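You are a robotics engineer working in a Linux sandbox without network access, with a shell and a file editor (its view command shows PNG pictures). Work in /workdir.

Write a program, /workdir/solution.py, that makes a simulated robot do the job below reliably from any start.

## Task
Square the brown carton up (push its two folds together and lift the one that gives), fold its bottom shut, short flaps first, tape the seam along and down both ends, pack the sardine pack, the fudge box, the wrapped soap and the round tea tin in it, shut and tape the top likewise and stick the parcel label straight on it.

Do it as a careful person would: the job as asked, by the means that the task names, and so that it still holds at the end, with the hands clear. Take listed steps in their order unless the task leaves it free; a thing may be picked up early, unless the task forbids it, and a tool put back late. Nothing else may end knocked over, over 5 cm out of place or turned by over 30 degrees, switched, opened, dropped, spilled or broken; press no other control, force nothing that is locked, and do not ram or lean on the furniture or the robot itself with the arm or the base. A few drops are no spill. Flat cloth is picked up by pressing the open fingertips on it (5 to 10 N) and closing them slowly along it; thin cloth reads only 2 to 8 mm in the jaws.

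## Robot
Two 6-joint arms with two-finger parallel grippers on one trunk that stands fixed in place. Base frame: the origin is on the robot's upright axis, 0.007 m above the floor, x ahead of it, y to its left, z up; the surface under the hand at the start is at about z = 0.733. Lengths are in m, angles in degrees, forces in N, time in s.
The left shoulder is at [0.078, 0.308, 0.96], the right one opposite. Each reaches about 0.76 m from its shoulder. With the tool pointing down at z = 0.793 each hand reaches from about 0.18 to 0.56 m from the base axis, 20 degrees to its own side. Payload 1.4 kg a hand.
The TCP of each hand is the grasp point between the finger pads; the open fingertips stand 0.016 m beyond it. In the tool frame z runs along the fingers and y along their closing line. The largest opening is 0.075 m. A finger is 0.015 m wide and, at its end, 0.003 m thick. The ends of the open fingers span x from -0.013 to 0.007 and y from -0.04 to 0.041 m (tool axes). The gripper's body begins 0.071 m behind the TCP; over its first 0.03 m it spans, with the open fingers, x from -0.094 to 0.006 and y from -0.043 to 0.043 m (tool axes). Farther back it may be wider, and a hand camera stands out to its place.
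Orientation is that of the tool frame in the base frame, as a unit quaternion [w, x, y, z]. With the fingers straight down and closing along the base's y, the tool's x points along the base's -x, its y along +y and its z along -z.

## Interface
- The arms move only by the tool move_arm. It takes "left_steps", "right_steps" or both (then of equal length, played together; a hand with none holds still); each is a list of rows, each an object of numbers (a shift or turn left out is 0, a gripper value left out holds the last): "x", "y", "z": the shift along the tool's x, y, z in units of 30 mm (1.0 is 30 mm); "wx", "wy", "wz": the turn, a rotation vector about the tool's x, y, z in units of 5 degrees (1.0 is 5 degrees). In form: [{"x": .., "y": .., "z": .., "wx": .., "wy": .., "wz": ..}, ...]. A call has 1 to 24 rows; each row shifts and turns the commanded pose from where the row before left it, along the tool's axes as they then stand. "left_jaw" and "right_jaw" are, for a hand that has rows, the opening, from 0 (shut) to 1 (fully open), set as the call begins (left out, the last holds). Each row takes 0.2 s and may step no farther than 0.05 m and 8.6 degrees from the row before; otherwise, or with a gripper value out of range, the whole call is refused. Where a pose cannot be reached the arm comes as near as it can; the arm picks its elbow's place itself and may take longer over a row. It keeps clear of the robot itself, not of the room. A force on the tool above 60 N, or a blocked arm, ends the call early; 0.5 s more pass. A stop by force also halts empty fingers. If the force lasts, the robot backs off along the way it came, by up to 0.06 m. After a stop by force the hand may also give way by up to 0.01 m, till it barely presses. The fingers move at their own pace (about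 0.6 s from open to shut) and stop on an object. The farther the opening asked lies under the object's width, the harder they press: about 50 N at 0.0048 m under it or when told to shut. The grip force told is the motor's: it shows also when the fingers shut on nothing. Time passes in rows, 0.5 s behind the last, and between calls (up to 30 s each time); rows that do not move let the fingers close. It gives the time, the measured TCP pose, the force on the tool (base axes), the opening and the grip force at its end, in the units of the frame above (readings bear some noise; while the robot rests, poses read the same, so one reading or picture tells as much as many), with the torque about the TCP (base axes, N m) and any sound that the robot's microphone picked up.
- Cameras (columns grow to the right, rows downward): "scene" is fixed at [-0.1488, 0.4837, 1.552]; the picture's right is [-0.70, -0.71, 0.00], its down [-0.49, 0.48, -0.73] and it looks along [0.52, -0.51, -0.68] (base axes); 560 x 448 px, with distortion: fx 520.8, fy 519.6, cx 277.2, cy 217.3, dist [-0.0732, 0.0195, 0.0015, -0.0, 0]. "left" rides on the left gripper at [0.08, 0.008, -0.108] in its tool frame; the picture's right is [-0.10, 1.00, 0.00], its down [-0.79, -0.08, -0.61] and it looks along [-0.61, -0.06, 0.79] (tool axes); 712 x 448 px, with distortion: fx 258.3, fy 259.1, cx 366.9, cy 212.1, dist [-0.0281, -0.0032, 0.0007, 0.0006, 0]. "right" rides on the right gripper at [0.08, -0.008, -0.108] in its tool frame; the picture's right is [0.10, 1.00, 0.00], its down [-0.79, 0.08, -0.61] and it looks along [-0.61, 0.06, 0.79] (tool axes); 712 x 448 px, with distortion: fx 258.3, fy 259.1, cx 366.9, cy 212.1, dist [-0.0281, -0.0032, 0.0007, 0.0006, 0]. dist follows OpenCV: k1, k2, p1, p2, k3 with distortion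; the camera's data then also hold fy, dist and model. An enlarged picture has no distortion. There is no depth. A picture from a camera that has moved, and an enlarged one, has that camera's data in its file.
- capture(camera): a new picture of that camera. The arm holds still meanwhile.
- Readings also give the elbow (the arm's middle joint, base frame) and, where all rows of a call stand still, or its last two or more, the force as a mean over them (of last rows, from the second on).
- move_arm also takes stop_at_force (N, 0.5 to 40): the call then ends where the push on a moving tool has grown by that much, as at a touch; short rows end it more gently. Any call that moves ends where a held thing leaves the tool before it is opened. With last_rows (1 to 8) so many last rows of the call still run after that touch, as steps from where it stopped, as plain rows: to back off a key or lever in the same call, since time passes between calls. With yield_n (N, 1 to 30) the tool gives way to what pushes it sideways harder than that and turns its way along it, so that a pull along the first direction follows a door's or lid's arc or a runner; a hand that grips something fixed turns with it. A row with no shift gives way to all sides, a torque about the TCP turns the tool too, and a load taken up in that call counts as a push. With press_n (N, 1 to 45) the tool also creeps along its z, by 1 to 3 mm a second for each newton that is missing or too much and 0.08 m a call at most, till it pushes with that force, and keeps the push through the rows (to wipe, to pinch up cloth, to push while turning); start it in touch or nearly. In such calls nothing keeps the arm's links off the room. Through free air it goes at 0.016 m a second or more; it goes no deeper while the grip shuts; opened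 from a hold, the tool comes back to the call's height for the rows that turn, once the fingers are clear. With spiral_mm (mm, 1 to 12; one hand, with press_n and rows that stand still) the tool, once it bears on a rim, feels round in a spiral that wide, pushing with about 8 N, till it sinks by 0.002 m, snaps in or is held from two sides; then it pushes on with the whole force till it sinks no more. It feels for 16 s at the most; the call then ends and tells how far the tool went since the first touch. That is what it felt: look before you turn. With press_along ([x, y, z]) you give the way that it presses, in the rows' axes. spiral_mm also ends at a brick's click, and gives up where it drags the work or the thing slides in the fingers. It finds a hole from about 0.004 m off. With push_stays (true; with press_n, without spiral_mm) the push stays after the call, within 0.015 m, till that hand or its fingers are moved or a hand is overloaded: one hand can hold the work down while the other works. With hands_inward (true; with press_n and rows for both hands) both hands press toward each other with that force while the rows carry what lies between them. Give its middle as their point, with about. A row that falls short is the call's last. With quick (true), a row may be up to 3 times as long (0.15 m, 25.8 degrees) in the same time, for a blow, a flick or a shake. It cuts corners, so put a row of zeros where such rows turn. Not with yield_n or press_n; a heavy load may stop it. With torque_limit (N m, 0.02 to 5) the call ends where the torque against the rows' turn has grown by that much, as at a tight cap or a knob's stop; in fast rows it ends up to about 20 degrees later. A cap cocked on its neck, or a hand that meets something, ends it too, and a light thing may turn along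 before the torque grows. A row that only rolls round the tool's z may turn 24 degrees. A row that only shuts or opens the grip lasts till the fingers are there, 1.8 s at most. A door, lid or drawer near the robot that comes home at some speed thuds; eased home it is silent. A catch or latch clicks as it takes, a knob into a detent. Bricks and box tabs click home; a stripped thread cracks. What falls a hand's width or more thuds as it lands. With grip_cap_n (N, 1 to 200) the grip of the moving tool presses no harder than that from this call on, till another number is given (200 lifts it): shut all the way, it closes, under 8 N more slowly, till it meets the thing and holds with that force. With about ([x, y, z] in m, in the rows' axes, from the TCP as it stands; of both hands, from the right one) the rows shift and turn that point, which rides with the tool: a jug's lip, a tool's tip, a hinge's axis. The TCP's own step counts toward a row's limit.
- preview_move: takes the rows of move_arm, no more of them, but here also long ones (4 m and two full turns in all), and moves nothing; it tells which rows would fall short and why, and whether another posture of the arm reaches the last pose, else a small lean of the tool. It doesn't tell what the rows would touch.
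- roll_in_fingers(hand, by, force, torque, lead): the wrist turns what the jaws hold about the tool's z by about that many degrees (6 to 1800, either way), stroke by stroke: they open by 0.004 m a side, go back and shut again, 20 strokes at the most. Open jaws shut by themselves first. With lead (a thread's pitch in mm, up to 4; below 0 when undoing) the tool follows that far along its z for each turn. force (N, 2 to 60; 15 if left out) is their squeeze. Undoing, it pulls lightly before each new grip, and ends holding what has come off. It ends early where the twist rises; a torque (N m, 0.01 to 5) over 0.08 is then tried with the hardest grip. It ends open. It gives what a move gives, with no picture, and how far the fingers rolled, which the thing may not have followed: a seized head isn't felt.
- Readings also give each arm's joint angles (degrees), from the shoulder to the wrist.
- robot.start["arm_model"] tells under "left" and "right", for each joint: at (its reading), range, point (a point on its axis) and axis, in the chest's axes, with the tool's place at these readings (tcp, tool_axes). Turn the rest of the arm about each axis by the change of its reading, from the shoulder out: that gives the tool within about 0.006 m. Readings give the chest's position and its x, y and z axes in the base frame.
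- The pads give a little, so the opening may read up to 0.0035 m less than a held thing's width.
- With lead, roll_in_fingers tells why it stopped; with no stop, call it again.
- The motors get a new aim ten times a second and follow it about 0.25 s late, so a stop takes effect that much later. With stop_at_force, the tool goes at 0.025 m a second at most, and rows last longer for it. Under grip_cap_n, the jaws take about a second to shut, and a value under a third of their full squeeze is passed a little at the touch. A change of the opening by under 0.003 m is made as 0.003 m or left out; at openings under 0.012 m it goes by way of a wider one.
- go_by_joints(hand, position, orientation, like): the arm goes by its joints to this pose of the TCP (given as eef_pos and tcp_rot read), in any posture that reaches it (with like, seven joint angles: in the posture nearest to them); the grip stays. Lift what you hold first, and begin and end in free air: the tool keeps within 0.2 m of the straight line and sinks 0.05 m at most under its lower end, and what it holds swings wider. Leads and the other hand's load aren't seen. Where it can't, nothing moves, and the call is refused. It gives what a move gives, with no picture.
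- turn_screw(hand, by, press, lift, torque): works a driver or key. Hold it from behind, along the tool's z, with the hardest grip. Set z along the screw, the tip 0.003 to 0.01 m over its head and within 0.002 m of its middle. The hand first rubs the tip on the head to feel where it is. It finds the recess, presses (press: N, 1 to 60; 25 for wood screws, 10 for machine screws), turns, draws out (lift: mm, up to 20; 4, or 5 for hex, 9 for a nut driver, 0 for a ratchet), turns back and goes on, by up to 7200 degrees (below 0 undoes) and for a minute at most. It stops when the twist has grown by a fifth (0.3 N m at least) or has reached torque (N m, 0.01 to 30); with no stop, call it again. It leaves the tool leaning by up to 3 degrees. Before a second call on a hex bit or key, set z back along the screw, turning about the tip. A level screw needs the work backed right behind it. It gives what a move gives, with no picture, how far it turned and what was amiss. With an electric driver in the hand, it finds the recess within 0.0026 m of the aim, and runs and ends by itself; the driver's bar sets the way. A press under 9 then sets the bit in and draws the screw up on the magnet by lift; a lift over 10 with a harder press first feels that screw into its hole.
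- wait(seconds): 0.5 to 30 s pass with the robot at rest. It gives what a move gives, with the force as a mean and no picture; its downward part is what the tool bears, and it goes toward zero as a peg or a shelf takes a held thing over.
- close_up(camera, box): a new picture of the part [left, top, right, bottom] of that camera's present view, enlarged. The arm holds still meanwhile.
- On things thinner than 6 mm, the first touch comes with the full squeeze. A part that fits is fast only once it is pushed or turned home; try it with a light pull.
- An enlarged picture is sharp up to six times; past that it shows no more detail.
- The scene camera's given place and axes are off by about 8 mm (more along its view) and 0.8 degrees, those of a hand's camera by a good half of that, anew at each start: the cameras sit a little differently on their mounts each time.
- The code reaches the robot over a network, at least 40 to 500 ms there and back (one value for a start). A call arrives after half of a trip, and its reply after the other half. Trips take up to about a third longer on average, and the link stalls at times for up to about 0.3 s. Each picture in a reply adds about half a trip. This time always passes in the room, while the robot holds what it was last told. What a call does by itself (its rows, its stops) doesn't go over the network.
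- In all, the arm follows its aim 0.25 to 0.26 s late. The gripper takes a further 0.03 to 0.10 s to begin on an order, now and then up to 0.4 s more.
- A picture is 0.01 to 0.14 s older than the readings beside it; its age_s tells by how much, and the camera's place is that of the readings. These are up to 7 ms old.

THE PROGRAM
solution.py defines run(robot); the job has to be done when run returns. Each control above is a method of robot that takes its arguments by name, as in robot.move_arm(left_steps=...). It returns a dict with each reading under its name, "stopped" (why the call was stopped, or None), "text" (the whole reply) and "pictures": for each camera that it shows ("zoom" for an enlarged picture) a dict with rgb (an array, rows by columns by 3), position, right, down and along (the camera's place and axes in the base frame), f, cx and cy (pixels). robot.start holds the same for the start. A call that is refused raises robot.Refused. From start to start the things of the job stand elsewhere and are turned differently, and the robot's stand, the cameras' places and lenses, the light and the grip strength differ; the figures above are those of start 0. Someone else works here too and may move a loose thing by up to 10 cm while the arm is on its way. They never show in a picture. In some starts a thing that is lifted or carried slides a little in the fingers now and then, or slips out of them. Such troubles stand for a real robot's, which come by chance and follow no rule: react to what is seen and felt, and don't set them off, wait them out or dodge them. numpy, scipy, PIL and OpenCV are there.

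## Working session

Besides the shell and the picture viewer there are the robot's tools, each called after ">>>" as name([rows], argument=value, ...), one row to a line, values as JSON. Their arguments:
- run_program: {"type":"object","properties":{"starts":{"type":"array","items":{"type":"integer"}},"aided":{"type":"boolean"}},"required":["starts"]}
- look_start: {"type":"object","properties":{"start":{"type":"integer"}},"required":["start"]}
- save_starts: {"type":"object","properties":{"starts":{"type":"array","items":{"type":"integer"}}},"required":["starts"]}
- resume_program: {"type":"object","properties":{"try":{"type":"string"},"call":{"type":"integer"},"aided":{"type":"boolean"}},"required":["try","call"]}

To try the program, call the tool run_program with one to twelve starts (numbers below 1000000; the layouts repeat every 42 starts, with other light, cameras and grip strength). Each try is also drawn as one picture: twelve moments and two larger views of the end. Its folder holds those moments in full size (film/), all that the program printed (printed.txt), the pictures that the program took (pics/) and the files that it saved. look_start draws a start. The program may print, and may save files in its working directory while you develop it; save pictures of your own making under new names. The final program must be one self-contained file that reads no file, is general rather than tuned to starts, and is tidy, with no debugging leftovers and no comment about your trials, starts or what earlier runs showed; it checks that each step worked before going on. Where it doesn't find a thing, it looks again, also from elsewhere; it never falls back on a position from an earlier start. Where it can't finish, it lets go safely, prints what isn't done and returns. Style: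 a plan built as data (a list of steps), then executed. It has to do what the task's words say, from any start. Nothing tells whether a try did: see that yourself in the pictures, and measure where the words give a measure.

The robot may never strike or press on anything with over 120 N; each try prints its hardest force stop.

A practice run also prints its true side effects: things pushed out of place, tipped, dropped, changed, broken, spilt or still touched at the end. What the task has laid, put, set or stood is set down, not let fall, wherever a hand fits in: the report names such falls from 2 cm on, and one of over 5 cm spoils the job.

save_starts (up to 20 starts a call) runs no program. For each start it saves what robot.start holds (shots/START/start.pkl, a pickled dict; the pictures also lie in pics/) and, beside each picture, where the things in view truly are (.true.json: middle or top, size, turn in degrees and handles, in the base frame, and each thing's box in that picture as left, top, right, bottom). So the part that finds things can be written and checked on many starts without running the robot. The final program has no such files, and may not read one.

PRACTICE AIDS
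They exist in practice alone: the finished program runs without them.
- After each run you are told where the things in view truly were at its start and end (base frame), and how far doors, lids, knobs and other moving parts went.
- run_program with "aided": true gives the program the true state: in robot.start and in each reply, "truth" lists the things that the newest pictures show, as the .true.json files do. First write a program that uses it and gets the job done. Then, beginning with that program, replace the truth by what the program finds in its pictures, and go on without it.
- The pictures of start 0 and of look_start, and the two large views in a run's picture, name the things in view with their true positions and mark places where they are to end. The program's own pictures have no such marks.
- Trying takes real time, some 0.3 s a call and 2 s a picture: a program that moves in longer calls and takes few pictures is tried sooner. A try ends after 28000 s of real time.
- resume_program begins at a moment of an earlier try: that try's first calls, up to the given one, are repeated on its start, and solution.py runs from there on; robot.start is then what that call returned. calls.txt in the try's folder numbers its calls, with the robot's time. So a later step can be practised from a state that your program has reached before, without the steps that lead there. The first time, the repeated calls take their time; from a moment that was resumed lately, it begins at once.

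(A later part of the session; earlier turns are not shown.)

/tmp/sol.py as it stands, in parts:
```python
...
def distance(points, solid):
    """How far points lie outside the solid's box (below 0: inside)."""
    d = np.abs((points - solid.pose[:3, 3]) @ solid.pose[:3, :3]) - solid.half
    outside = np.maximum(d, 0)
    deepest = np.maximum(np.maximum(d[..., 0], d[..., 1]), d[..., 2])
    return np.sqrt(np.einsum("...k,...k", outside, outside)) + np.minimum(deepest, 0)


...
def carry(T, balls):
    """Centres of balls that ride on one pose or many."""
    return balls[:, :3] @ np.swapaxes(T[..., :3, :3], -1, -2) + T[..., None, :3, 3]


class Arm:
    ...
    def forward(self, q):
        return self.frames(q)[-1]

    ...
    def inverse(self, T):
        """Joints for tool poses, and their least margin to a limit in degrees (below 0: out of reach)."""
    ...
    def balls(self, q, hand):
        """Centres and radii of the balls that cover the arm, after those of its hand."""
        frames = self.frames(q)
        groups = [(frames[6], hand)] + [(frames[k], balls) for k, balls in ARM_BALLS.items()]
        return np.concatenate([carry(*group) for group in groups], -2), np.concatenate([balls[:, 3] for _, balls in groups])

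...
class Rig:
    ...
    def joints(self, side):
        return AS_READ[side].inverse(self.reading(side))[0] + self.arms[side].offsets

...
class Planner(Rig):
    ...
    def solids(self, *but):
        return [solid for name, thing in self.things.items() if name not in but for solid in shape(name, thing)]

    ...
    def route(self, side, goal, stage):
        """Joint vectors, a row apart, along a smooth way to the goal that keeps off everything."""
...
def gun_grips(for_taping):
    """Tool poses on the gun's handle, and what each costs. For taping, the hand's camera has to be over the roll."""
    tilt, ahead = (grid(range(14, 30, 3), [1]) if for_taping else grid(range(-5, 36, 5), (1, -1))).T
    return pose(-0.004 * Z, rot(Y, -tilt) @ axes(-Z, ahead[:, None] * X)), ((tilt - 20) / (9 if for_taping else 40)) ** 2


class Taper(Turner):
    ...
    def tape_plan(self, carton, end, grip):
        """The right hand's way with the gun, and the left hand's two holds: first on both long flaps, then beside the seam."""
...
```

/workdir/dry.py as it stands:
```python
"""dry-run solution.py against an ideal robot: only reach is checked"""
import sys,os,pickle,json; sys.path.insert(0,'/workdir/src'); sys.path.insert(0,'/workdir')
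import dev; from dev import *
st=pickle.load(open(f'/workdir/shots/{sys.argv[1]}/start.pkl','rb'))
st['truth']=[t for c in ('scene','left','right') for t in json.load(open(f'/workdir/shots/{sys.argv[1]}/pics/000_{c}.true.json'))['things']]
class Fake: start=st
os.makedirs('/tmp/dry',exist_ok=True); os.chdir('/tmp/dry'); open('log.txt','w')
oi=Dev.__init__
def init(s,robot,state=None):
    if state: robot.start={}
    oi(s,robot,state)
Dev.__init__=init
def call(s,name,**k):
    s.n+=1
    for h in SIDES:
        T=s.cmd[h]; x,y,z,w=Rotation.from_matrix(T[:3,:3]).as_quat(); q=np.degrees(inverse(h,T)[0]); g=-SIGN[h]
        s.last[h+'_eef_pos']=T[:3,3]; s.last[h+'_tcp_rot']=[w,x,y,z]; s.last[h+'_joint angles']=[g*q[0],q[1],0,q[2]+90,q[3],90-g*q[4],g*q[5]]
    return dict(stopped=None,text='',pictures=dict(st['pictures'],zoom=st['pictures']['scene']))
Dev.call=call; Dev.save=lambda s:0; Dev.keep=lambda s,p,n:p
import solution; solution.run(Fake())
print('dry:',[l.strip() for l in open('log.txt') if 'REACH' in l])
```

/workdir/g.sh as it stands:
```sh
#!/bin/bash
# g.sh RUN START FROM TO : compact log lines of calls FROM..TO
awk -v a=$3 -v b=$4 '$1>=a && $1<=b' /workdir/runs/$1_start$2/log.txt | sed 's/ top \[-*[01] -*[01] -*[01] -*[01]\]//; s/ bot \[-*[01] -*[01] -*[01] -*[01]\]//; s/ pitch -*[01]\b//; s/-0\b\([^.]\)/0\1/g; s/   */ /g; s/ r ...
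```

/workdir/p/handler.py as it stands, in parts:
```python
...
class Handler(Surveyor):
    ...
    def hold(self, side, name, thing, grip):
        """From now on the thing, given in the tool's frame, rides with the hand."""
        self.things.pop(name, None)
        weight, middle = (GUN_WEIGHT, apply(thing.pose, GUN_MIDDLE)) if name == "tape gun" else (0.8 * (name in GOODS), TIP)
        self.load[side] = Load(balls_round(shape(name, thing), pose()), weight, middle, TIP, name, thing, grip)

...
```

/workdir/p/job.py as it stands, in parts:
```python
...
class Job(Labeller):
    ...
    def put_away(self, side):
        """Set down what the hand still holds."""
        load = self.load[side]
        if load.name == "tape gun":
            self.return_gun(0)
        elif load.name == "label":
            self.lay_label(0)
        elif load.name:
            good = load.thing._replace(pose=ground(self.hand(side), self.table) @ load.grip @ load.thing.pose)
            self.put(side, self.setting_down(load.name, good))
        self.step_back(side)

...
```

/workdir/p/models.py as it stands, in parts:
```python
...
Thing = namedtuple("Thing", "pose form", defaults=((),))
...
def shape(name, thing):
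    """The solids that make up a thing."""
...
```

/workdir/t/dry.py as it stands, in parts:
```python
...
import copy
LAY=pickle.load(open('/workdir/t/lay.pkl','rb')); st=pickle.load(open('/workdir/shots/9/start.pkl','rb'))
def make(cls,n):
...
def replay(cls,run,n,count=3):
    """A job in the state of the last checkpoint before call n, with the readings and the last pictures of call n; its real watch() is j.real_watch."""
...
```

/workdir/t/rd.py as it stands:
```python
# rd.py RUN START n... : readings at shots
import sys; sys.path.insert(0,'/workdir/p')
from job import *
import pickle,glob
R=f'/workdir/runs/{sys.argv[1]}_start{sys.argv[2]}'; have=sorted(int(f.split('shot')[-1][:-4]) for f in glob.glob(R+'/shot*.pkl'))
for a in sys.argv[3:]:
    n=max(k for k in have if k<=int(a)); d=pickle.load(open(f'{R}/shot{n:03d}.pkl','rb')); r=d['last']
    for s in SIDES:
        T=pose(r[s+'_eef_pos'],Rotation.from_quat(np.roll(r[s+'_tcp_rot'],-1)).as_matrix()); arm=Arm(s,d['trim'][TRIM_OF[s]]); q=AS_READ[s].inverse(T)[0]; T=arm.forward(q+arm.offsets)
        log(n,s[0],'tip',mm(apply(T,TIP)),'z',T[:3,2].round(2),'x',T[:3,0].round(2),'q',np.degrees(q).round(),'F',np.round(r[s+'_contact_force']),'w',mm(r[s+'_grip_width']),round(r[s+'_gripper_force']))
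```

View /workdir/v/a.png

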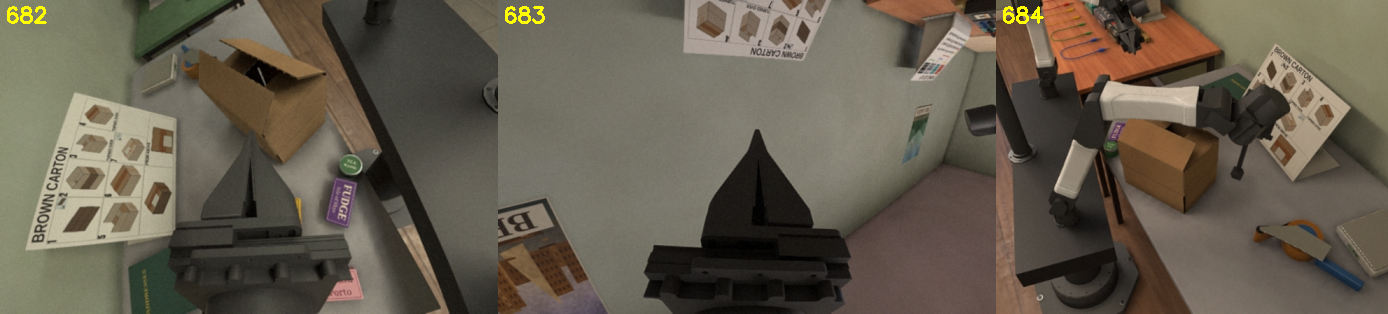

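```bash
cd /workdir/t; python3 rd.py 092 10 679 682; sed -n 679,683p ../runs/092_start10/calls.txt; cat > /tmp/a.py <<'E'
import sys; sys.path.insert(0,'/workdir/t')
from dry import *
from job import *
j=replay(Job,'092_start10',679)
g=GUN_HOLD@gun_grips(True)[0][2]
j.hold('right','tape gun',Thing(inv(g)),gun_grips(True)[0][2])
way,f,s=j.tape_plan(j.carton,'bottom',g)
q=j.arms['right'].inverse(way.poses[0])[0]; print(np.degrees(q).round(), mm(way.poses[0][:3,3]))
Q=j.route('right',q,Stage(None,.022,j.solids(),(),j.load['right'].balls,j.joints('left')))
for n,q in enumerate(Q):
    T=j.arms['right'].forward(q); b=carry(T,j.load['right'].balls)
    print(n+1,np.degrees(q).round(),mm(T[:3,3]),'roller',mm((T@inv(g))[:3,3]),'clear',mm(min((distance(b,s)-j.load['right'].balls[:,3]).min() for s in shape('carton',j.carton))))
E
python3 /tmp/a.py; grep -n -i -E 'slip|slid|drop|fall' ../runs/092_start10/printed.txt | head; cat ../p/models.py | sed -n 1,115p
```

```text
679 l tip [359 71 1.09e+03] z [0.05 -0.89 -0.46] x [-0.25 -0.46 0.85] q [-9 2 16 51 -61 -99] F [0 -2 -5] w 0 45
679 r tip [492 -537 816] z [0.26 0.22 -0.94] x [0.71 0.62 0.34] q [-42 49 -17 52 21 100] F [-0 -0 -8] w 22 58
682 l tip [359 71 1.09e+03] z [0.05 -0.88 -0.46] x [-0.26 -0.46 0.85] q [-9 2 16 51 -61 -99] F [0 -0 0] w 0 44
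682 r tip [580 -377 1.12e+03] z [0.72 0.63 -0.29] x [-0.3 -0.11 -0.95] q [-27 26 -26 37 64 -26] F [-1 -1 -0] w 0 45
679 1023.0 s close_up
680 1030.5 s move_arm
681 1033.0 s move_arm
682 1033.1 s capture
683 1033.3 s capture
[-27.  28. -21.  37.  61. -27.] [ 569. -390. 1074.]
1 [-42.  46. -18.  55.  20.  95.] [ 501. -543.  870.] roller [ 657. -438.  880.] clear 129.0
2 [-41.  42. -19.  54.  21.  93.] [ 510. -546.  907.] roller [ 660. -433.  923.] clear 132.0
3 [-41.  38. -20.  54.  22.  91.] [ 517. -546.  946.] roller [ 660. -425.  965.] clear 133.0
4 [-41.  35. -22.  54.  22.  88.] [ 521. -544.  984.] roller [ 657. -414. 1006.] clear 137.0
5 [-40.  31. -23.  53.  23.  85.] [ 524. -539. 1021.] roller [ 650. -400. 1043.] clear 134.0
6 [-40.  28. -24.  53.  24.  82.] [ 524. -532. 1055.] roller [ 640. -384. 1075.] clear 132.0
7 [-40.  25. -24.  52.  26.  79.] [ 522. -523. 1086.] roller [ 628. -367. 1103.] clear 133.0
8 [-39.  23. -25.  52.  27.  75.] [ 520. -513. 1114.] roller [ 614. -350. 1124.] clear 135.0
9 [-39.  20. -26.  51.  28.  71.] [ 517. -503. 1138.] roller [ 599. -333. 1140.] clear 137.0
10 [-38.  18. -26.  51.  30.  67.] [ 513. -492. 1157.] roller [ 583. -317. 1150.] clear 139.0
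11 [-38.  17. -27.  50.  31.  62.] [ 510. -481. 1174.] roller [ 568. -302. 1155.] clear 140.0
12 [-37.  15. -27.  49.  33.  57.] [ 507. -471. 1187.] roller [ 553. -290. 1156.] clear 141.0
13 [-36.  14. -27.  49.  34.  53.] [ 505. -461. 1198.] roller [ 538. -281. 1153.] clear 141.0
14 [-36.  13. -28.  48.  36.  48.] [ 502. -452. 1207.] roller [ 524. -274. 1149.] clear 136.0
15 [-35.  12. -28.  47.  38.  43.] [ 500. -443. 1215.] roller [ 512. -269. 1143.] clear 130.0
16 [-35.  11. -28.  47.  39.  38.] [ 498. -434. 1223.] roller [ 501. -267. 1137.] clear 124.0
17 [-34.  11. -28.  46.  41.  33.] [ 495. -426. 1231.] roller [ 492. -266. 1131.] clear 120.0
18 [-33.  10. -28.  45.  43.  28.] [ 493. -418. 1239.] roller [ 485. -268. 1125.] clear 116.0
19 [-33.   9. -29.  44.  44.  23.] [ 490. -410. 1247.] roller [ 479. -271. 1119.] clear 113.0
20 [-32.   8. -29.  44.  46.  18.] [ 488. -403. 1254.] roller [ 476. -276. 1114.] clear 110.0
21 [-31.   7. -29.  43.  48.  12.] [ 487. -396. 1259.] roller [ 475. -283. 1109.] clear 107.0
22 [-31.   7. -29.  42.  50.   7.] [ 487. -390. 1263.] roller [ 476. -291. 1103.] clear 103.0
23 [-30.   7. -28.  41.  52.   1.] [ 491. -385. 1262.] roller [ 482. -301. 1093.] clear 97.0
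24 [-29.   9. -28.  41.  54.  -6.] [ 500. -383. 1251.] roller [ 492. -313. 1076.] clear 86.0
25 [-28.  12. -26.  39.  56. -13.] [ 519. -384. 1221.] roller [ 507. -327. 1042.] clear 68.0
26 [-28.  16. -25.  39.  58. -18.] [ 536. -386. 1186.] roller [ 517. -334. 1006.] clear 59.0
27 [-27.  20. -24.  38.  59. -22.] [ 550. -388. 1150.] roller [ 523. -338.  970.] clear 61.0
28 [-27.  24. -22.  38.  60. -25.] [ 561. -390. 1112.] roller [ 525. -339.  934.] clear 57.0
29 [-27.  27. -21.  38.  61. -27.] [ 567. -390. 1086.] roller [ 525. -338.  910.] clear 55.0
30 [-27.  28. -21.  37.  61. -27.] [ 569. -390. 1074.] roller [ 524. -338.  899.] clear 54.0
from sight import *

# ---------------------------------------------------------------- the things' shapes

# A thing's form is the list of values that its shape takes besides its pose.
Thing = namedtuple("Thing", "pose form", defaults=((),))

# The carton's frame rides on its front wall: origin in the middle of the squared carton, x along the seam,
# z towards its top. Its form is the corner's angle and those of its eight flaps, inward from straight.
LENGTH, WIDTH, HEIGHT, FLAP, CARD = 0.244, 0.174, 0.101, 0.085, 0.004
WALLS = ("left", "back", "right", "front")
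SHORT, LONG = WALLS[::2], WALLS[1::2]
ENDS = {"top": 1, "bottom": -1}
HINGES = ["corner"] + [(wall, end) for end in ENDS for wall in WALLS]

# Colour, usual half sizes and number of sides.
GOODS = {"sardine pack": ("yellow", (0.052, 0.028, 0.0135), 4), "fudge box": ("purple", (0.05, 0.024, 0.018), 4),
         "wrapped soap": ("pink", (0.0385, 0.0245, 0.014), 4), "tea tin": ("green", (0.0255, 0.0255, 0.0195), 24)}

# The tape gun's frame: origin in the roller, x away from the handle, y towards the roll.
ROLL, HANDLE, GUN_MIDDLE, ROLLER = np.array([-0.1073, 0.0578, 0.002]), np.array([-0.23, 0.031, 0]), np.array([-0.115, 0.045, 0]), 0.013

# The label's frame: x from its free end towards the feeder's back. Its form is the angle by which it droops beyond the free end.
LABEL, LABEL_CREASE, FEEDER_HEIGHT = (0.057, 0.038, 0.0003), -0.015 * X, 0.0745


def carton_plates(carton):
    """Walls and flaps, each with x along the crease, y outward and z away from the middle or the crease."""
    B, form = carton
    turns = rot(Z, np.array([-form[0], 0, 180 - form[0], 180]))
    along, across = (LENGTH - CARD) * X / 2, (WIDTH - CARD) * turns[2, :, 0] / 2
    walls = B @ pose(np.array([along, across, -along, -across]) + across - (WIDTH - CARD) * Y / 2, turns) @ pose(CARD / 2 * Y)
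    halves, rims = np.tile([WIDTH - CARD, LENGTH - CARD], 2) / 2, np.tile([HEIGHT / 2 - 0.0035, HEIGHT / 2], 2)
    plates = {wall: Solid(W, (half, CARD / 2, rim), "card") for wall, W, half, rim in zip(WALLS, walls, halves, rims)}
    for (end, s), angles in zip(ENDS.items(), np.reshape(form[1:], (2, 4))):
        poses = walls @ np.diag([s, 1, s, 1]) @ pose(rims[:, None] * Z, rot(X, angles)) @ pose(FLAP / 2 * Z)
        plates.update({(wall, end): Solid(F, (half - 0.002, CARD / 2, FLAP / 2), "card") for wall, F, half in zip(WALLS, poses, halves)})
    return plates


def angle(carton, hinge):
    return carton.form[HINGES.index(hinge)]


def flap_angles(carton, walls, end):
    return np.array([angle(carton, (wall, end)) for wall in walls])


def bent(carton, angles):
    """The carton with other angles at some hinges."""
    return carton._replace(form=np.array([angles.get(hinge, now) for hinge, now in zip(HINGES, carton.form)], float))


def shape(name, thing):
    """The solids that make up a thing."""
    if name == "carton":
        return list(carton_plates(thing).values())
    if name in GOODS:
        colour, half, sides = GOODS[name]
        return [Solid(thing.pose @ pose((thing.form[0] - 1) * half[2] * Z), np.multiply(half, thing.form[0]), colour, sides)]
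    if name == "label":
        return [Solid(thing.pose @ pose(LABEL_CREASE, rot(Y, droop)) @ pose(half * X), (abs(half), *LABEL[1:]), "white")
                for half, droop in ((-0.021, 0), (0.036, thing.form[0]))]
    return moved(thing.pose, {
        "tape gun": [Solid(pose(ROLL), (0.053, 0.053, 0.024), "orange", 24), Solid(pose(ROLL), (0.0355, 0.0355, 0.026), "blue", 24),
                     Solid(pose(HANDLE), (0.0635, 0.011, 0.014), "blue"), Solid(pose([-0.022, 0.008, 0]), (0.035, 0.018, 0.027))],
        "feeder": [Solid(pose(), LABEL, "white"), Solid(pose([0.0305, 0, -0.038]), (0.053, 0.059, 0.0365), "dark")],
        "leaflet": [Solid(turn(Y, 29.5) @ pose(0.152 * Z), (0.001, 0.212, 0.152), "white"),
                    Solid(turn(Y, 29.5) @ pose([0.045, 0, 0.14]), (0.04, 0.19, 0.13))]}[name])


def stances(name, table):
    """The ways in which a thing may lie on the table, at the base frame's axis."""
    if name == "carton":
        return [Thing(pose((table + (WIDTH + CARD) / 2) * Z, rot(X, 90)), np.array([2.0] + [0] * 8))]
    if name in GOODS:
        half = GOODS[name][1]
        return [Thing(pose((table + half[k]) * Z, R), np.ones(1)) for k, R in ((2, np.eye(3)), (1, rot(X, 90)), (0, rot(Y, 90)))]
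    return [Thing(pose((table + {"tape gun": 0.029, "feeder": FEEDER_HEIGHT, "leaflet": -0.007}[name]) * Z))]


Sighting = namedtuple("Sighting", "thing score spread fit")


def refit(name, views, thing, blockers=(), shift=0.015, twist=6.0, lift=0.001, tilt=0.2, form=None, **options):
    """Fit a thing to the views, starting from where it is thought to be."""
    def placed(v):
        return Thing(pose(thing.pose[:3, 3] + v[:3], expm(np.radians(v[3:6])) @ thing.pose[:3, :3]), v[6:])

    form = np.full(len(thing.form), 0.05) if form is None else form
    spacing = {"carton": 0.012, "leaflet": 0.025}.get(name, 0.006)
    result = fit(views, lambda v: shape(name, placed(v)), np.r_[np.zeros(6), thing.form],
                 np.r_[shift, shift, lift, tilt, tilt, twist, form], blockers, spacing, **options)
    found = placed(result.values)
    score = result.match * min(1, result.count / 30) * min(1, coverage(views, result.eyes, shape(name, found), blockers) / 0.7)
    return Sighting(found, score, result.spread, result)


def search(name, views, ways, area, blockers=(), **options):
    """The best sighting of a thing anywhere in the area."""
    yaws = np.arange(0, 180, 15) if name in GOODS else np.arange(-50, 51, 10) if name == "feeder" else np.arange(0, 360, 10)
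    found = []
    for rank, way in enumerate(ways):
        for place in likely_places(views, shape(name, way), area, yaws, 2 if rank else 4):
            seen = refit(name, views, way._replace(pose=place @ way.pose), blockers, **{"twist": 10, **options})
            found.append((seen.score - 0.08 * (rank > 0), seen))
    return max(found, key=lambda f: f[0])[1]


def search_leaflet(views, table, behind, blockers):
    """The best sighting of the leaflet's stand, which faces the robot from behind the given point."""
    way = stances("leaflet", table)[0].pose
    places = [pose([behind[0] + x, behind[1] + y, 0], rot(Z, yaw)) for x, y, yaw in grid((0.15, 0.23, 0.31, 0.39), (-0.1, 0, 0.1), (-16, 0, 16))]
    return max((refit("leaflet", views, Thing(place @ way), blockers, 0.05, 12, 0.004, spans=(45, 20, 10, 5)) for place in places),
               key=lambda seen: seen.score)
```

```bash
cd /workdir; grep -H "held thing left" runs/0[6-9]*/log.txt | grep -v FAILED | sed 's/log.txt//; s/; the commanded.*//; s/call move_arm stopped in//; s/runs.//; s/the held thing left the tool//' | awk '{print}' | head -40; grep -H "FAILED.*\(held thing\|slipped\)" runs/0[6-9]*/log.txt | sed 's/log.txt//; s/stopped in.*measured one//; s/runs.//' | cut -c1-170; tail -20 runs/092_start10/printed.txt | cut -c1-300
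```

```text
068_start3/:346    row 1 (left hand): 
074_start3/:582    row 5 (right hand): 
081_start3/:857    row 20 (left hand): 
086_start1/:197    row 3 (right hand): 
086_start1/:278    row 3 (right hand): 
086_start7/:365    row 1 (right hand): 
086_start7/:403    row 3 (right hand): 
086_start8/:212    row 1 (right hand): 
086_start8/:250    row 3 (right hand): 
090_start10/:872    row 6 (right hand): 
090_start10/:876    row 1 (right hand): 
090_start10/:876   AND stopped in row 1 (right hand): 
090_start5/:212    row 4 (right hand): 
090_start5/:799    row 6 (left hand): 
092_start10/:681    row 5 (right hand): 
092_start3/:64    row 11 (left hand): 
068_start3/:346 FAILED fold_long 
074_start3/:582 FAILED pack 
081_start3/:857 FAILED fold_long 
084_start3/:790 FAILED pack the wrapped soap slipped out of the jaws (pack:71 take:121 check_held:77)
084_start6/:415 FAILED set_handy the carton slipped from between the hands (set_handy:73 shift:62 clamp_through:47)
084_start6/:1091 FAILED set_handy the carton slipped from between the hands (set_handy:73 shift:62 clamp_through:47)
086_start1/:197 FAILED open_up  (open_up:295 raise_walls:230 push_folds:170 move:172 play:150)
086_start1/:278 FAILED open_up  (open_up:295 raise_walls:230 push_folds:170 move:172 play:150)
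086_start7/:365 FAILED open_up  (open_up:295 raise_walls:230 push_folds:170 move:172 play:150)
086_start7/:403 FAILED open_up  (open_up:295 raise_walls:230 push_folds:170 move:172 play:150)
086_start8/:212 FAILED open_up  (open_up:295 raise_walls:230 push_folds:170 move:172 play:150)
086_start8/:250 FAILED open_up  (open_up:295 raise_walls:230 push_folds:170 move:172 play:150)
090_start10/:872 FAILED pack  (pack:71 take:119 move:180 play:158)
090_start10/:895 FAILED pack the wrapped soap slipped out of the jaws (pack:77 check_held:77)
090_start5/:799 FAILED pack  (pack:69 shift_aside:164 take:119 move:180 play:158)
092_start10/:681 FAILED tape  (tape:134 come_to:177 go:171 play:158)
092_start3/:64 FAILED lay_handy  (lay_handy:153 make_room:180 shift_aside:171 put:134 come_to:177 go:171 play:158)
Could not fold the long bottom flaps: a pose was out of reach.
Could not fold the long bottom flaps: a pose was out of reach.
Could not fold the long bottom flaps: the long flaps sprang back too far.
Could not tape the bottom: stopped in row 5 (right hand): the held thing left the tool; the commanded pose is now the measured one.
Could not tape the bottom: the tape gun is nowhere in sight.
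Could not tape the bottom: the tape gun is nowhere in sight.
```

```bash
cd /workdir; W=220 ./g.sh 092 11 360 437; echo; W=200 ./g.sh 092 3 495 592 | grep -v 'seen '; cat p/turner.py
```

```text
360 see 0.79/0.79 554 [427 -183 135] yaw 125 c 88 bot [89 52 89 53] ERR [3 -3 0] -0.5
360 STEP 7 fold_long | sim 557 wall 705 cpu 59
366 see 0.79/0.79 556 [426 -184 135] yaw 125 c 88 top [0 0 1 2] bot [89 52 89 53] ERR [2 -4 -1] -0.4 [0 0 -1 2 1 0 0 0 -1]
366 shift 1.49 2.84 1.33 ((l 0) (r 1)) [446 -185] 130 0.887
373 see 0.88/0.88 230 [425 -184 136] yaw 125 c 88 top [0 1 0 2] bot [88 51 89 53] ERR [1 -4 0] -0.6 [0 0 -1 0 2 -1 -1 0 -1]
378 ([426 -184 135] (([-3 1 -2] [6 -9 0]) ([1 -3 2] [-7 8 1]))) TRUE [425 -177 136] yaw 127 c 88 bot [89 52 89 53]
380 ([426 -184 147] (([-2 1 -1] [5 -8 1]) ([0 -3 0] [-8 8 0]))) TRUE [426 -176 143] yaw 127 roll -178 pitch 2 c 88 bot [89 52 89 53]
383 ([446 -185 147] (([-1 2 -1] [6 -8 1]) ([0 -3 0] [-8 7 0]))) TRUE [443 -180 144] yaw 134 roll -177 pitch 2 c 88 bot [89 52 89 53]
386 ([446 -185 135] (([-1 1 -1] [7 -8 0]) ([5 -1 10] [-7 8 1]))) TRUE [441 -179 136] yaw 133 c 88 bot [89 52 89 53]
393 see 0.78/0.78 470 [445 -185 136] yaw 132 roll -179 c 89 top [0 0 1 2] bot [89 52 89 54] ERR [3 -6 1] -0.8 [1 0 -1 2 2 0 0 0 1]
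393 STEP 8 set_for_taping | sim 620 wall 787 cpu 88
396 pick tape gun ((r 0.2))
401 seen tape gun 0.49/0.49 113 [714 -560 28] 16 ERR [2 -1 0] -0.1 []
406 gripped tape gun 22 22 57.4
407 lifted 22 56.3
410 held tape gun 0.449 94 [1 0 0] [0 0 0] (ERR [6 -2 3] roller [6 -2 4])
410 put tape gun ((r 0)) [507 -564 762]
414 down 16 [2 0 2] [0 0 0]
415 down 0 [1 -2 0] [0 0 -3]
418 pick tape gun ((r 0.3))
424 seen tape gun 0.72/0.72 117 [674 -480 29] 35 ERR [2 -3 0] -0.6 []
428 gripped tape gun 22 22 57.4
429 lifted 22 56.6
432 held tape gun 0.608 82 [-1 0 -3] [0 -3 0] (ERR [1 -3 2] roller [1 -3 -5])
435 see 0.82/0.82 308 [445 -184 136] yaw 132 roll -179 c 88 top [0 0 2 3] bot [88 52 89 55] ERR [3 -5 1] -0.7 [1 0 -2 2 2 -1 0 0 2]
435 tape ((right 15.6 margin -1 lack [0 0 0 0 0 0 0 0 0 0 0 0 0 0 0 0 0 0] q [-20 60 -76 64 58 -30]) (l 0.2) (l 1.3))
435 FAILED tape the right hand lacks reach or room (tape:134 come_to:175)

495 see 0.84/0.84 416 [325 -236 134] yaw 108 c 89 top [2 2 0 0] bot [88 43 88 52] ERR [0 0 -2] -0.8 [0 1 2 0 -1 0 1 0 -1]
495 STEP 7 fold_long | sim 757 wall 922 cpu 93
501 see 0.84/0.84 416 [325 -236 134] yaw 108 c 89 top [2 1 0 0] bot [89 43 89 52] ERR [0 0 -3] -0.8 [0 1 2 -1 -1 0 1 0 -1]
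501 shift 7.62 9.33 0.386 ((l 0) (r 0.4)) [384 -211] 128 0
509 see 0.84/0.84 248 [324 -238 134] yaw 108 c 88 bot [88 41 87 53] ERR [0 -3 -2] -0.5 [0 0 2 0 0 -1 -1 -2 -1]
514 ([325 -236 134] (([0 2 -3] [3 -10 1]) ([1 -3 -1] [-3 9 0]))) TRUE [323 -230 136] yaw 109 c 88 bot [89 42 88 53]
516 ([325 -236 146] (([2 1 -3] [4 -11 -1]) ([1 -3 -3] [-2 9 0]))) TRUE [322 -230 143] yaw 109 pitch 2 c 88 bot [89 42 88 53]
519 ([384 -211 146] (([-3 -3 0] [6 -8 0]) ([1 -4 -5] [-6 7 0]))) TRUE [381 -204 142] yaw 129 roll 179 pitch 2 c 88 bot [89 42 88 53]
521 ([384 -211 134] (([-2 0 -1] [6 -8 1]) ([1 -3 1] [-7 7 1]))) TRUE [381 -207 136] yaw 130 c 88 bot [89 42 88 53]
528 see 0.84/0.84 454 [383 -208 134] yaw 129 c 88 top [2 0 1 0] bot [89 43 84 53] ERR [2 -1 -2] -0.6 [0 1 0 0 -1 0 1 -4 0]
528 STEP 8 set_for_taping | sim 802 wall 973 cpu 100
531 pick tape gun ((right 2.72 margin 5 lack [0 0] q [-73 68 -53 63 17 98]))
543 gripped tape gun 22 22 58.4
544 lifted 22 57
547 held tape gun 0.521 200 [7 1 2] [1 0 1] (ERR [-3 -5 4] roller [-2 -7 3])
550 see 0.86/0.86 375 [383 -209 135] yaw 129 c 88 top [2 0 0 2] bot [89 43 84 53] ERR [2 -3 -2] -0.7 [0 0 0 -1 1 0 2 -5 0]
550 tape ((r 0) (l 0.2) (l 1))
558 held tape gun 0.585 181 [4 -1 -2] [1 0 0] (ERR [1 0 -2] roller [2 -1 -2])
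561 see 0.87/0.87 200 [384 -208 134] yaw 129 c 88 top [2 0 1 1] bot [88 41 88 52] ERR [3 -1 -2] -0.6
561 tape ((r 0) (l 0.1) (l 0.9))
568 held tape gun 0.583 180 [0 0 -1] [0 0 0] (ERR [2 -1 0] roller [3 -2 0])
570 strain left:(149 28) 8
573 see 0.92/0.92 173 [383 -209 134] yaw 129 c 89 top [2 0 1 1] bot [90 88 79 89] ERR [2 -2 -2] -0.6 [0 0 0 0 0 0 -3 -11 -1]
575 roll [-176 -40] [-176 -3 -37] [0 1 0] 
577 roll [-164 -49] [-168 -3 -48] [0 1 0] 
579 roll [-153 -58] [-156 -3 -60] [0 1 1] 
581 roll [-141 -68] [-143 -1 -68] [0 1 1] 
582 roll [-137 -68] [-129 2 -68] [5 0 1] 
584 roll [-137 -53] [-131 -1 -41] [6 0 -1] rip
586 roll [-137 -39] [-131 1 -24] [6 -1 -2] rip
588 roll [-137 -24] [-131 2 -9] [6 -1 -3] rip
589 lag [42 -44 -29] [-1 3 -3]
589 FAILED tape the right hand was held up (tape:144 lay_tape:116 roll:104 creep:185 move:180 play:167)
592 at failure TRUE [381 -207 136] yaw 129 c 88
from closer import *

# ---------------------------------------------------------------- moving the carton between both hands

CLAMP = 11

# Held at this point of its short walls, the carton swings open end up and hangs aslant. It needs this height to swing.
PIVOT, SWING = np.array([0, 0.022, 0.039]), 0.172


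class Turner(Closer):
    """Moves the carton, once its folded flaps have stiffened it, clamped between the shut fingertips."""

    def clamp_for(self, cartons, pivot):
        """The best way for both hands to press on the short walls, at this point of them, while the carton goes through these states."""
        solids, choices, others = self.solids("carton"), [], ()
        for side in SIDES:
            normals = [SIGN[side] * seam_frame(carton)[:3, 0] for carton in cartons]
            facing = normals[0] @ ANY_TURN
            stages = []
            for carton, normal in zip(cartons, normals):
                turns = rot(Z, heading(normal) - heading(normals[0])) @ ANY_TURN
                poses = tip_at(apply(carton.pose, pivot) + (LENGTH + CARD) / 2 * normal, turns) @ pose(np.tanh(8 * facing) * [0.008, 0.003, 0])
                stages.append(Stage(poses, 0, solids, shape("carton", carton)))
            before, after = (Stage(pose(0.045 * normals[n]) @ stages[n].poses, 0, solids + stages[n].touched) for n in (0, -1))
            stages = [before, *stages, after]
            stages[:len(others)] = [stage._replace(other=q) for stage, q in zip(stages, others)]
            choices.append(self.choose(side, stages, 3 * (facing[:, 2] + 0.75) ** 2))
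            others = self.arms[side].inverse(choices[-1].poses)[0]
        return choices

    def clamp_through(self, cartons, choices):
        """Clamp the carton, take it through its states, and let it go."""
        self.come_to(choices)
        self.check_still(cartons[0], 0.008)
        self.creep({c.side: blend(c.poses[0], c.poses[1], np.array([0.75])) for c in choices}, 0.003, 2, 4, speed=0.06)
        self.move({c.side: c.poses[1] for c in choices}, GENTLY)
        for n, carton in enumerate(cartons):
            along, aloft = seam_frame(carton)[:3, 0], 0 < n < len(cartons) - 1 and not self.packed
            self.load = {side: Load(weight=aloft * CARTON_WEIGHT / 2) for side in SIDES}
            self.creep({c.side: c.poses[n + 1] for c in choices}, 0.006, 1 + (n > 0), 4, speed=0.05, rest=3,
                       push={side: -SIGN[side] * CLAMP * along for side in SIDES})
            self.things["carton"] = carton
            self.shoot("scene")  #D
            peek("truth", (mm(carton.pose[:3, 3] - self.table * Z), [(mm(self.lag(s)), self.effort(s).round()) for s in SIDES]))  #D
            if np.linalg.norm(self.point("left") - self.point("right")) < LENGTH - 0.025:
                raise Failed("the carton slipped from between the hands")
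        self.ease(*SIDES)
        self.move({c.side: c.poses[-1] for c in choices}, 0.06)
        self.step_back()

    def shift(self, carton, places, costs, further_cost=lambda there: 0):
        """Move the carton by the best of these poses, the first of which leaves it in place. Packed, it is slid; else it is lifted."""
        def plan(n):
            if n == 0:
                return further_cost(carton), ([], [])
            goal = places[n] @ carton.pose
            way = blend(carton.pose, goal, np.array([0.5])) if self.packed else pose(0.012 * Z) @ blend(carton.pose, goal, np.array([0, 1]))
            cartons = [carton._replace(pose=P) for P in (carton.pose, *way, goal)]
            choices = self.clamp_for(cartons, -0.005 * Z if self.packed else np.sign(goal[2, 2]) * 0.012 * Z)
            return max(FAIR, *(c.cost for c in choices)) - FAIR + further_cost(cartons[-1]), (cartons, choices)

        cartons, choices = cheapest_of(costs, plan, 25)[1]
        log("   shift", costs[0], further_cost(carton), costs.min(), *((why(*choices), mm(cartons[-1].pose[:2, 3]), heading(cartons[-1].pose[:3, 0]), further_cost(cartons[-1])) if cartons else ()))  #D
        if cartons:
            self.clamp_through(cartons, choices)
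            far, turned = gap(self.watch().pose, cartons[-1].pose)
            if far > 0.02 or turned > 4.5 or further_cost(self.carton) > further_cost(cartons[-1]) + 1.5:
                raise Failed("the carton is not where it was put")

    def set_handy(self, attempt, yaw=FOLDING, **options):
        """Move the carton to where the hands can best work on it, with its length at this heading, unless it stands about so."""
        carton = self.watch()
        places, cost = self.work_spots([carton], yaw, 0.0125)
        cost[0] -= 0.6 + 0.5 * attempt
        self.shift(carton, places, cost, **options)

    def turn_over(self, attempt):
        """Lift the carton by its open end, so that it swings round, and set it down on its taped bottom."""
        carton = self.watch()
        if carton.pose[2, 2] > 0.9:
            return
        upright = resting(carton._replace(pose=ground(carton.pose, 0)), self.table)
        places, cost = self.work_spots([upright])

        def plan(n):
            goal, way = places[n // 2] @ upright.pose, (1, -1)[n % 2]
            pivot, edge = PIVOT * [1, way, 1], np.array([0, -way * (WIDTH + CARD) / 2, -(HEIGHT + CARD) / 2])
            landing = goal @ pose(edge, rot(X, way * np.array([38, 26, 13, 0]))) @ pose(-edge)
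            swings = pose([*apply(carton.pose, pivot)[:2], self.table + SWING], upright.pose[:3, :3] @ rot(X, way * np.array([32, -10, 80, 120]))) @ pose(-pivot)
            cartons = [carton._replace(pose=P) for P in (carton.pose, swings[0], pose(0.02 * Z) @ landing[0], *landing)]
            choices = self.clamp_for(cartons, pivot)
            room = self.crowding(np.r_[swings, landing], shape("carton", carton._replace(pose=pose())), self.solids("carton"), 0.025, 1).max()
            return room + sum(c.cost for c in choices), (cartons, choices)

        cost, (cartons, choices) = cheapest_of(np.repeat(cost, 2) + np.random.default_rng(attempt).uniform(0, 0.3, 2 * len(cost)), plan, 10)
        log("   turn", cost, why(*choices), mm(cartons[-1].pose[:2, 3]), heading(cartons[-1].pose[:3, 0]))  #D
        self.clamp_through(cartons, choices)
        if self.find_carton().pose[2, 2] < 0.9:
            raise Failed("the carton did not land on its bottom")
```

```bash
cd /workdir; for f in runs/09[0-2]*/log.txt; do grep -E 'roll \[ ?-137 +-(68|53|39|24|9)\]' $f | sed 's/  */ /g; s/roll \[-137 //; s/rip.*//' | awk -v f=$(echo $f | cut -d/ -f2) '{ if ($2=="-68]") printf "\n%s %s:", f,$1; printf " %s,%s", $3,$5}'; done | tr -d '[]'; echo; W=170 ./g.sh 092 3 592 850 | grep -v 'seen \|held tape\|tape ((' | cut -c1-150 | head -120
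```

```text
090_start10 542: -131,-64 -131,-52 -131,-41 -132,-25 -132,-8
090_start5 547: -131,-68 -132,-53 -132,-39 -132,-25 -132,-6
090_start7 565: -131,-66 -132,-56 -132,-38 -131,-24 -131,-6 -130,-37 -130,-67
090_start7 577: -130,-73
090_start7 579: -130,-73 -130,-63 -130,-44 -130,-31 -130,-10
090_start7 1342: -133,-64 -133,-56 -134,-36 -133,-27 -133,-8
090_start8 594: -133,-60 -133,-52 -133,-40 -133,-25 -133,-7
090_start8 1187: -132,-65 -133,-53 -133,-40 -133,-25 -133,-10
091_start11 475: -132,-65 -133,-47 -133,-32 -132,-19 -123,7
091_start9 515: -129,-67 -130,-55 -130,-41 -130,-25 -130,-9
092_start1 501: -133,-65 -134,-53 -134,-42 -133,-27 -133,-10
092_start1 1077: -135,-64 -135,-56 -134,-40 -134,-25 -134,-11
092_start12 481: -129,-67 -129,-57 -130,-38 -130,-26 -130,-12 -129,-29 -128,-58
092_start12 494: -127,-70
092_start12 496: -128,-70 -128,-55 -127,-41 -128,-21 -128,-5
092_start12 1119: -128,-68 -129,-52 -129,-39 -130,-22 -129,-8
092_start3 582: -129,-68 -131,-41 -131,-24 -131,-9
092_start3 639: -142,-68 -142,-53 -141,-39 -141,-26 -141,-7
092_start3 747: -108,-75
092_start3 796: -130,-66 -131,-46 -131,-35 -132,-17 -126,3
092_start5 671: -131,-67 -131,-54 -131,-38 -131,-18 -131,-10
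092_start5 1311: -130,-69 -130,-54 -131,-40 -131,-26 -131,-11
092_start6 487: -130,-65 -130,-52 -130,-37 -130,-23 -129,-2 -128,-22 -129,-56
092_start6 496: -129,-70
092_start6 497: -129,-70 -128,-56 -128,-40 -128,-23 -128,-7
092_start6 1192: -132,-66 -132,-54 -132,-39 -132,-23 -132,-8
092_start9 463: -128,-67 -129,-54 -129,-42 -129,-26 -129,-9
092_start9 1147: -130,-65 -130,-55 -130,-40 -130,-26 -130,-11
592 at failure TRUE [381 -207 136] yaw 129 c 88
603 see 0.82/0.82 317 [382 -211 137] yaw 129 c 89 top [2 1 1 1] ERR [1 -4 0] -0.7
609 see 0.84/0.84 347 [382 -210 136] yaw 129 c 89 top [2 1 1 1] bot [90 88 90 88] ERR [1 -4 0] -0.7 [0 1 2 1 0 0 -2 0 -2]
619 see 0.86/0.86 236 [384 -209 135] yaw 129 c 89 top [2 1 2 0] bot [96 92 69 90] ERR [3 -3 -1] -0.8 [1 1 2 1 -1 6 2 -20 0]
628 strain left:(145 26) 9
629 strain left:(132 21) 1
632 see 0.93/0.93 175 [383 -209 135] yaw 129 c 89 top [2 1 1 0] bot [90 88 78 89] ERR [2 -2 -2] -0.7 [0 1 2 0 0 0 -2 -12 -1]
633 roll [-176 -40] [-173 0 -42] [0 0 0] 
635 roll [-164 -49] [-164 -3 -50] [0 1 1] 
636 roll [-153 -58] [-151 0 -60] [0 1 1] 
638 roll [-141 -68] [-151 -2 -68] [1 1 0] 
639 roll [-137 -68] [-142 0 -68] [7 0 -1] 
640 roll [-137 -53] [-142 0 -53] [7 0 -1] 
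641 roll [-137 -39] [-141 -1 -39] [7 0 -1] rip
643 roll [-137 -24] [-141 1 -26] [7 0 -1] rip
644 roll [-137 -9] [-141 -1 -7] [7 0 -1] rip
644 rips 3 of 3
645 roll [-137 -7] [-148 -2 -7] [2 0 -1] 
646 roll [-136 4] [-139 -1 7] [1 0 -1] 
648 roll [-135 15] [-126 2 16] [0 0 0] 
649 roll [-122 15] [-110 2 17] [0 0 0] 
650 roll [-109 15] [-97 1 16] [-1 0 1] 
652 roll [-109 13] [-104 4 9] [0 -1 -4] rip
654 roll [-94 13] [-89 0 9] [-1 0 -4] rip
655 roll [-79 13] [-78 1 9] [0 0 -4] 
656 roll [-64 13] [-64 0 9] [0 0 -5] rip
657 roll [-50 13] [-47 2 8] [0 0 -5] rip
658 roll [-35 13] [-35 0 9] [0 0 -4] 
659 roll [-20 13] [-16 2 8] [0 0 -4] rip
660 roll [-5 13] [-6 -1 8] [0 0 -5] rip
661 roll [10 13] [10 0 8] [0 -1 -5] rip
661 rips 7 of 7
666 see 0.86/0.86 242 [391 -219 135] yaw 129 c 88 top [2 1 1 0] ERR [3 -3 -1] -0.5 [0 1 2 0 -1 0 0 0 0]
666 second ((l 0.9))
672 strain left:(169 29) 4
675 see 0.85/0.85 200 [389 -218 135] yaw 130 c 88 top [3 1 1 0] ERR [0 -2 -1] -0.1 [0 2 1 0 -1 0 0 0 0]
677 roll [26 13] [33 6 8] [0 0 -5] 
679 roll [43 13] [56 4 8] [0 -2 -8] riprip
680 roll [59 13] [61 -3 9] [0 0 -6] rip
682 roll [76 13] [78 -2 10] [0 0 -7] rip
683 roll [92 13] [92 1 11] [0 -1 -8] 
684 roll [102 13] [101 1 11] [-1 -2 -8] rip
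686 roll [112 13] [110 3 11] [-1 -3 -9] 
686 rips 5 of 5
687 roll [112 13] [112 0 13] [-1 -2 -3] 
689 roll [126 12] [127 -2 11] [-1 -1 -3] 
691 roll [139 12] [138 -2 14] [-1 -1 -3] 
692 roll [139 -2] [136 1 -1] [0 -1 -1] 
694 roll [139 -16] [140 -2 -18] [0 0 -1] 
696 roll [137 -16] [117 3 0] [-8 -4 -4] rip
696 FAILED tape the tape gun's roller left its way (tape:153 lay_tape:116 roll:109)
699 at failure TRUE [393 -221 136] yaw 132 c 88
710 see 0.75/0.75 326 [394 -224 136] yaw 131 c 89 top [2 2 1 0] ERR [1 -3 0] -0.7
716 see 0.75/0.75 376 [394 -224 135] yaw 131 c 89 top [2 2 1 1] bot [90 75 90 88] ERR [1 -3 -1] -0.7 [0 1 1 0 0 0 -16 0 -2]
726 see 0.70/0.70 188 [396 -225 136] yaw 131 c 89 top [2 2 3 0] bot [90 88 90 89] ERR [3 -4 -1] -0.8 [1 1 1 2 0 0 -2 0 -1]
734 strain left:(168 30) 8
735 strain left:(156 27) 1
738 see 0.81/0.81 147 [398 -231 135] yaw 131 c 89 top [2 2 3 0] bot [90 88 90 91] ERR [3 -3 -1] -0.6 [1 1 1 2 -1 0 -2 0 1]
740 roll [-176 -40] [-177 -2 -39] [0 0 1] 
742 roll [-164 -49] [-170 -3 -42] [0 0 0] 
744 roll [-153 -58] [-168 -5 -48] [0 0 0] 
745 roll [-141 -68] [-139 -1 -68] [-1 0 1] 
747 roll [-137 -68] [-108 6 -75] [5 0 1] 
747 FAILED tape the tape gun's roller left its way (tape:144 lay_tape:116 roll:109)
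750 at failure TRUE [379 -210 136] yaw 132 c 88 top [1 1 1 2]
761 see 0.71/0.71 336 [380 -213 136] yaw 132 roll 179 c 89 top [2 1 1 1] ERR [1 -2 0] -0.6
767 see 0.72/0.72 329 [380 -212 135] yaw 132 c 89 top [3 1 1 2] bot [90 87 90 88] ERR [1 -2 -1] -0.5 [0 2 0 0 0 0 -3 0 -3]
777 see 0.77/0.77 184 [381 -213 136] yaw 132 c 89 top [3 1 1 1] bot [90 89 90 89] ERR [1 -3 0] -0.5 [1 2 0 1 0 0 -2 0 -2]
786 strain left:(152 27) 8
787 strain left:(138 23) 1
790 see 0.79/0.79 160 [388 -223 135] yaw 132 c 89 top [3 1 2 2] bot [90 88 90 89] ERR [2 -3 -1] -0.8 [1 2 0 1 -1 0 -2 0 -1]
792 roll [-176 -40] [-173 1 -42] [-1 1 2] 
793 roll [-164 -49] [-163 1 -49] [-1 0 1] 
794 roll [-153 -58] [-151 1 -58] [-1 0 1] 
795 roll [-141 -68] [-138 1 -66] [-1 0 0] 
796 roll [-137 -68] [-130 1 -66] [6 0 0] 
798 roll [-137 -53] [-131 1 -46] [6 -1 -2] rip
799 roll [-137 -39] [-131 0 -35] [6 0 -1] rip
801 roll [-137 -24] [-132 0 -17] [6 0 -1] rip
803 roll [-137 -9] [-126 1 3] [5 -1 -2] rip
803 rips 4 of 3
805 roll [-137 -7] [-139 0 -1] [0 -1 -1] 
807 roll [-136 4] [-142 -1 2] [0 0 0] 
808 roll [-135 15] [-146 -3 14] [0 0 0] 
810 roll [-122 15] [-125 -2 8] [0 1 1] 
811 roll [-109 15] [-109 0 11] [-1 0 1] 
812 roll [-109 13] [-109 0 8] [0 1 -5] 
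813 roll [-94 13] [-92 2 8] [0 0 -5] rip
814 roll [-79 13] [-76 2 7] [0 0 -5] rip
815 roll [-64 13] [-64 3 7] [0 0 -5] 
816 roll [-50 13] [-51 2 7] [0 0 -4] rip
817 roll [-35 13] [-33 2 7] [0 1 -4] rip
818 roll [-20 13] [-21 2 7] [0 1 -4] 
819 roll [-5 13] [-5 3 7] [0 0 -4] rip
820 roll [10 13] [8 2 7] [0 0 -4] rip
820 rips 6 of 7
822 roll [-5 13] [-22 1 7] [-1 0 -5] riprip
824 roll [-20 13] [-31 2 7] [-1 0 -4] 
826 roll [-35 13] [-45 1 7] [-1 1 -4] rip
828 roll [-50 13] [-62 0 8] [-1 1 -4] 
830 roll [-64 13] [-75 0 8] [-1 1 -4] rip
832 roll [-79 13] [-90 -2 8] [-1 1 -4] rip
834 roll [-94 13] [-107 -1 8] [-1 1 -4] rip
836 roll [-109 13] [-140 6 -13] [-1 1 0] 
836 FAILED tape the tape gun's roller left its way (tape:144 lay_tape:121 roll:109)
839 at failure TRUE [385 -221 136] yaw 133 c 88 top [1 1 1 3]
850 see 0.74/0.74 331 [386 -223 136] yaw 132 c 89 top [2 1 2 2] ERR [0 -3 0] -0.8
```

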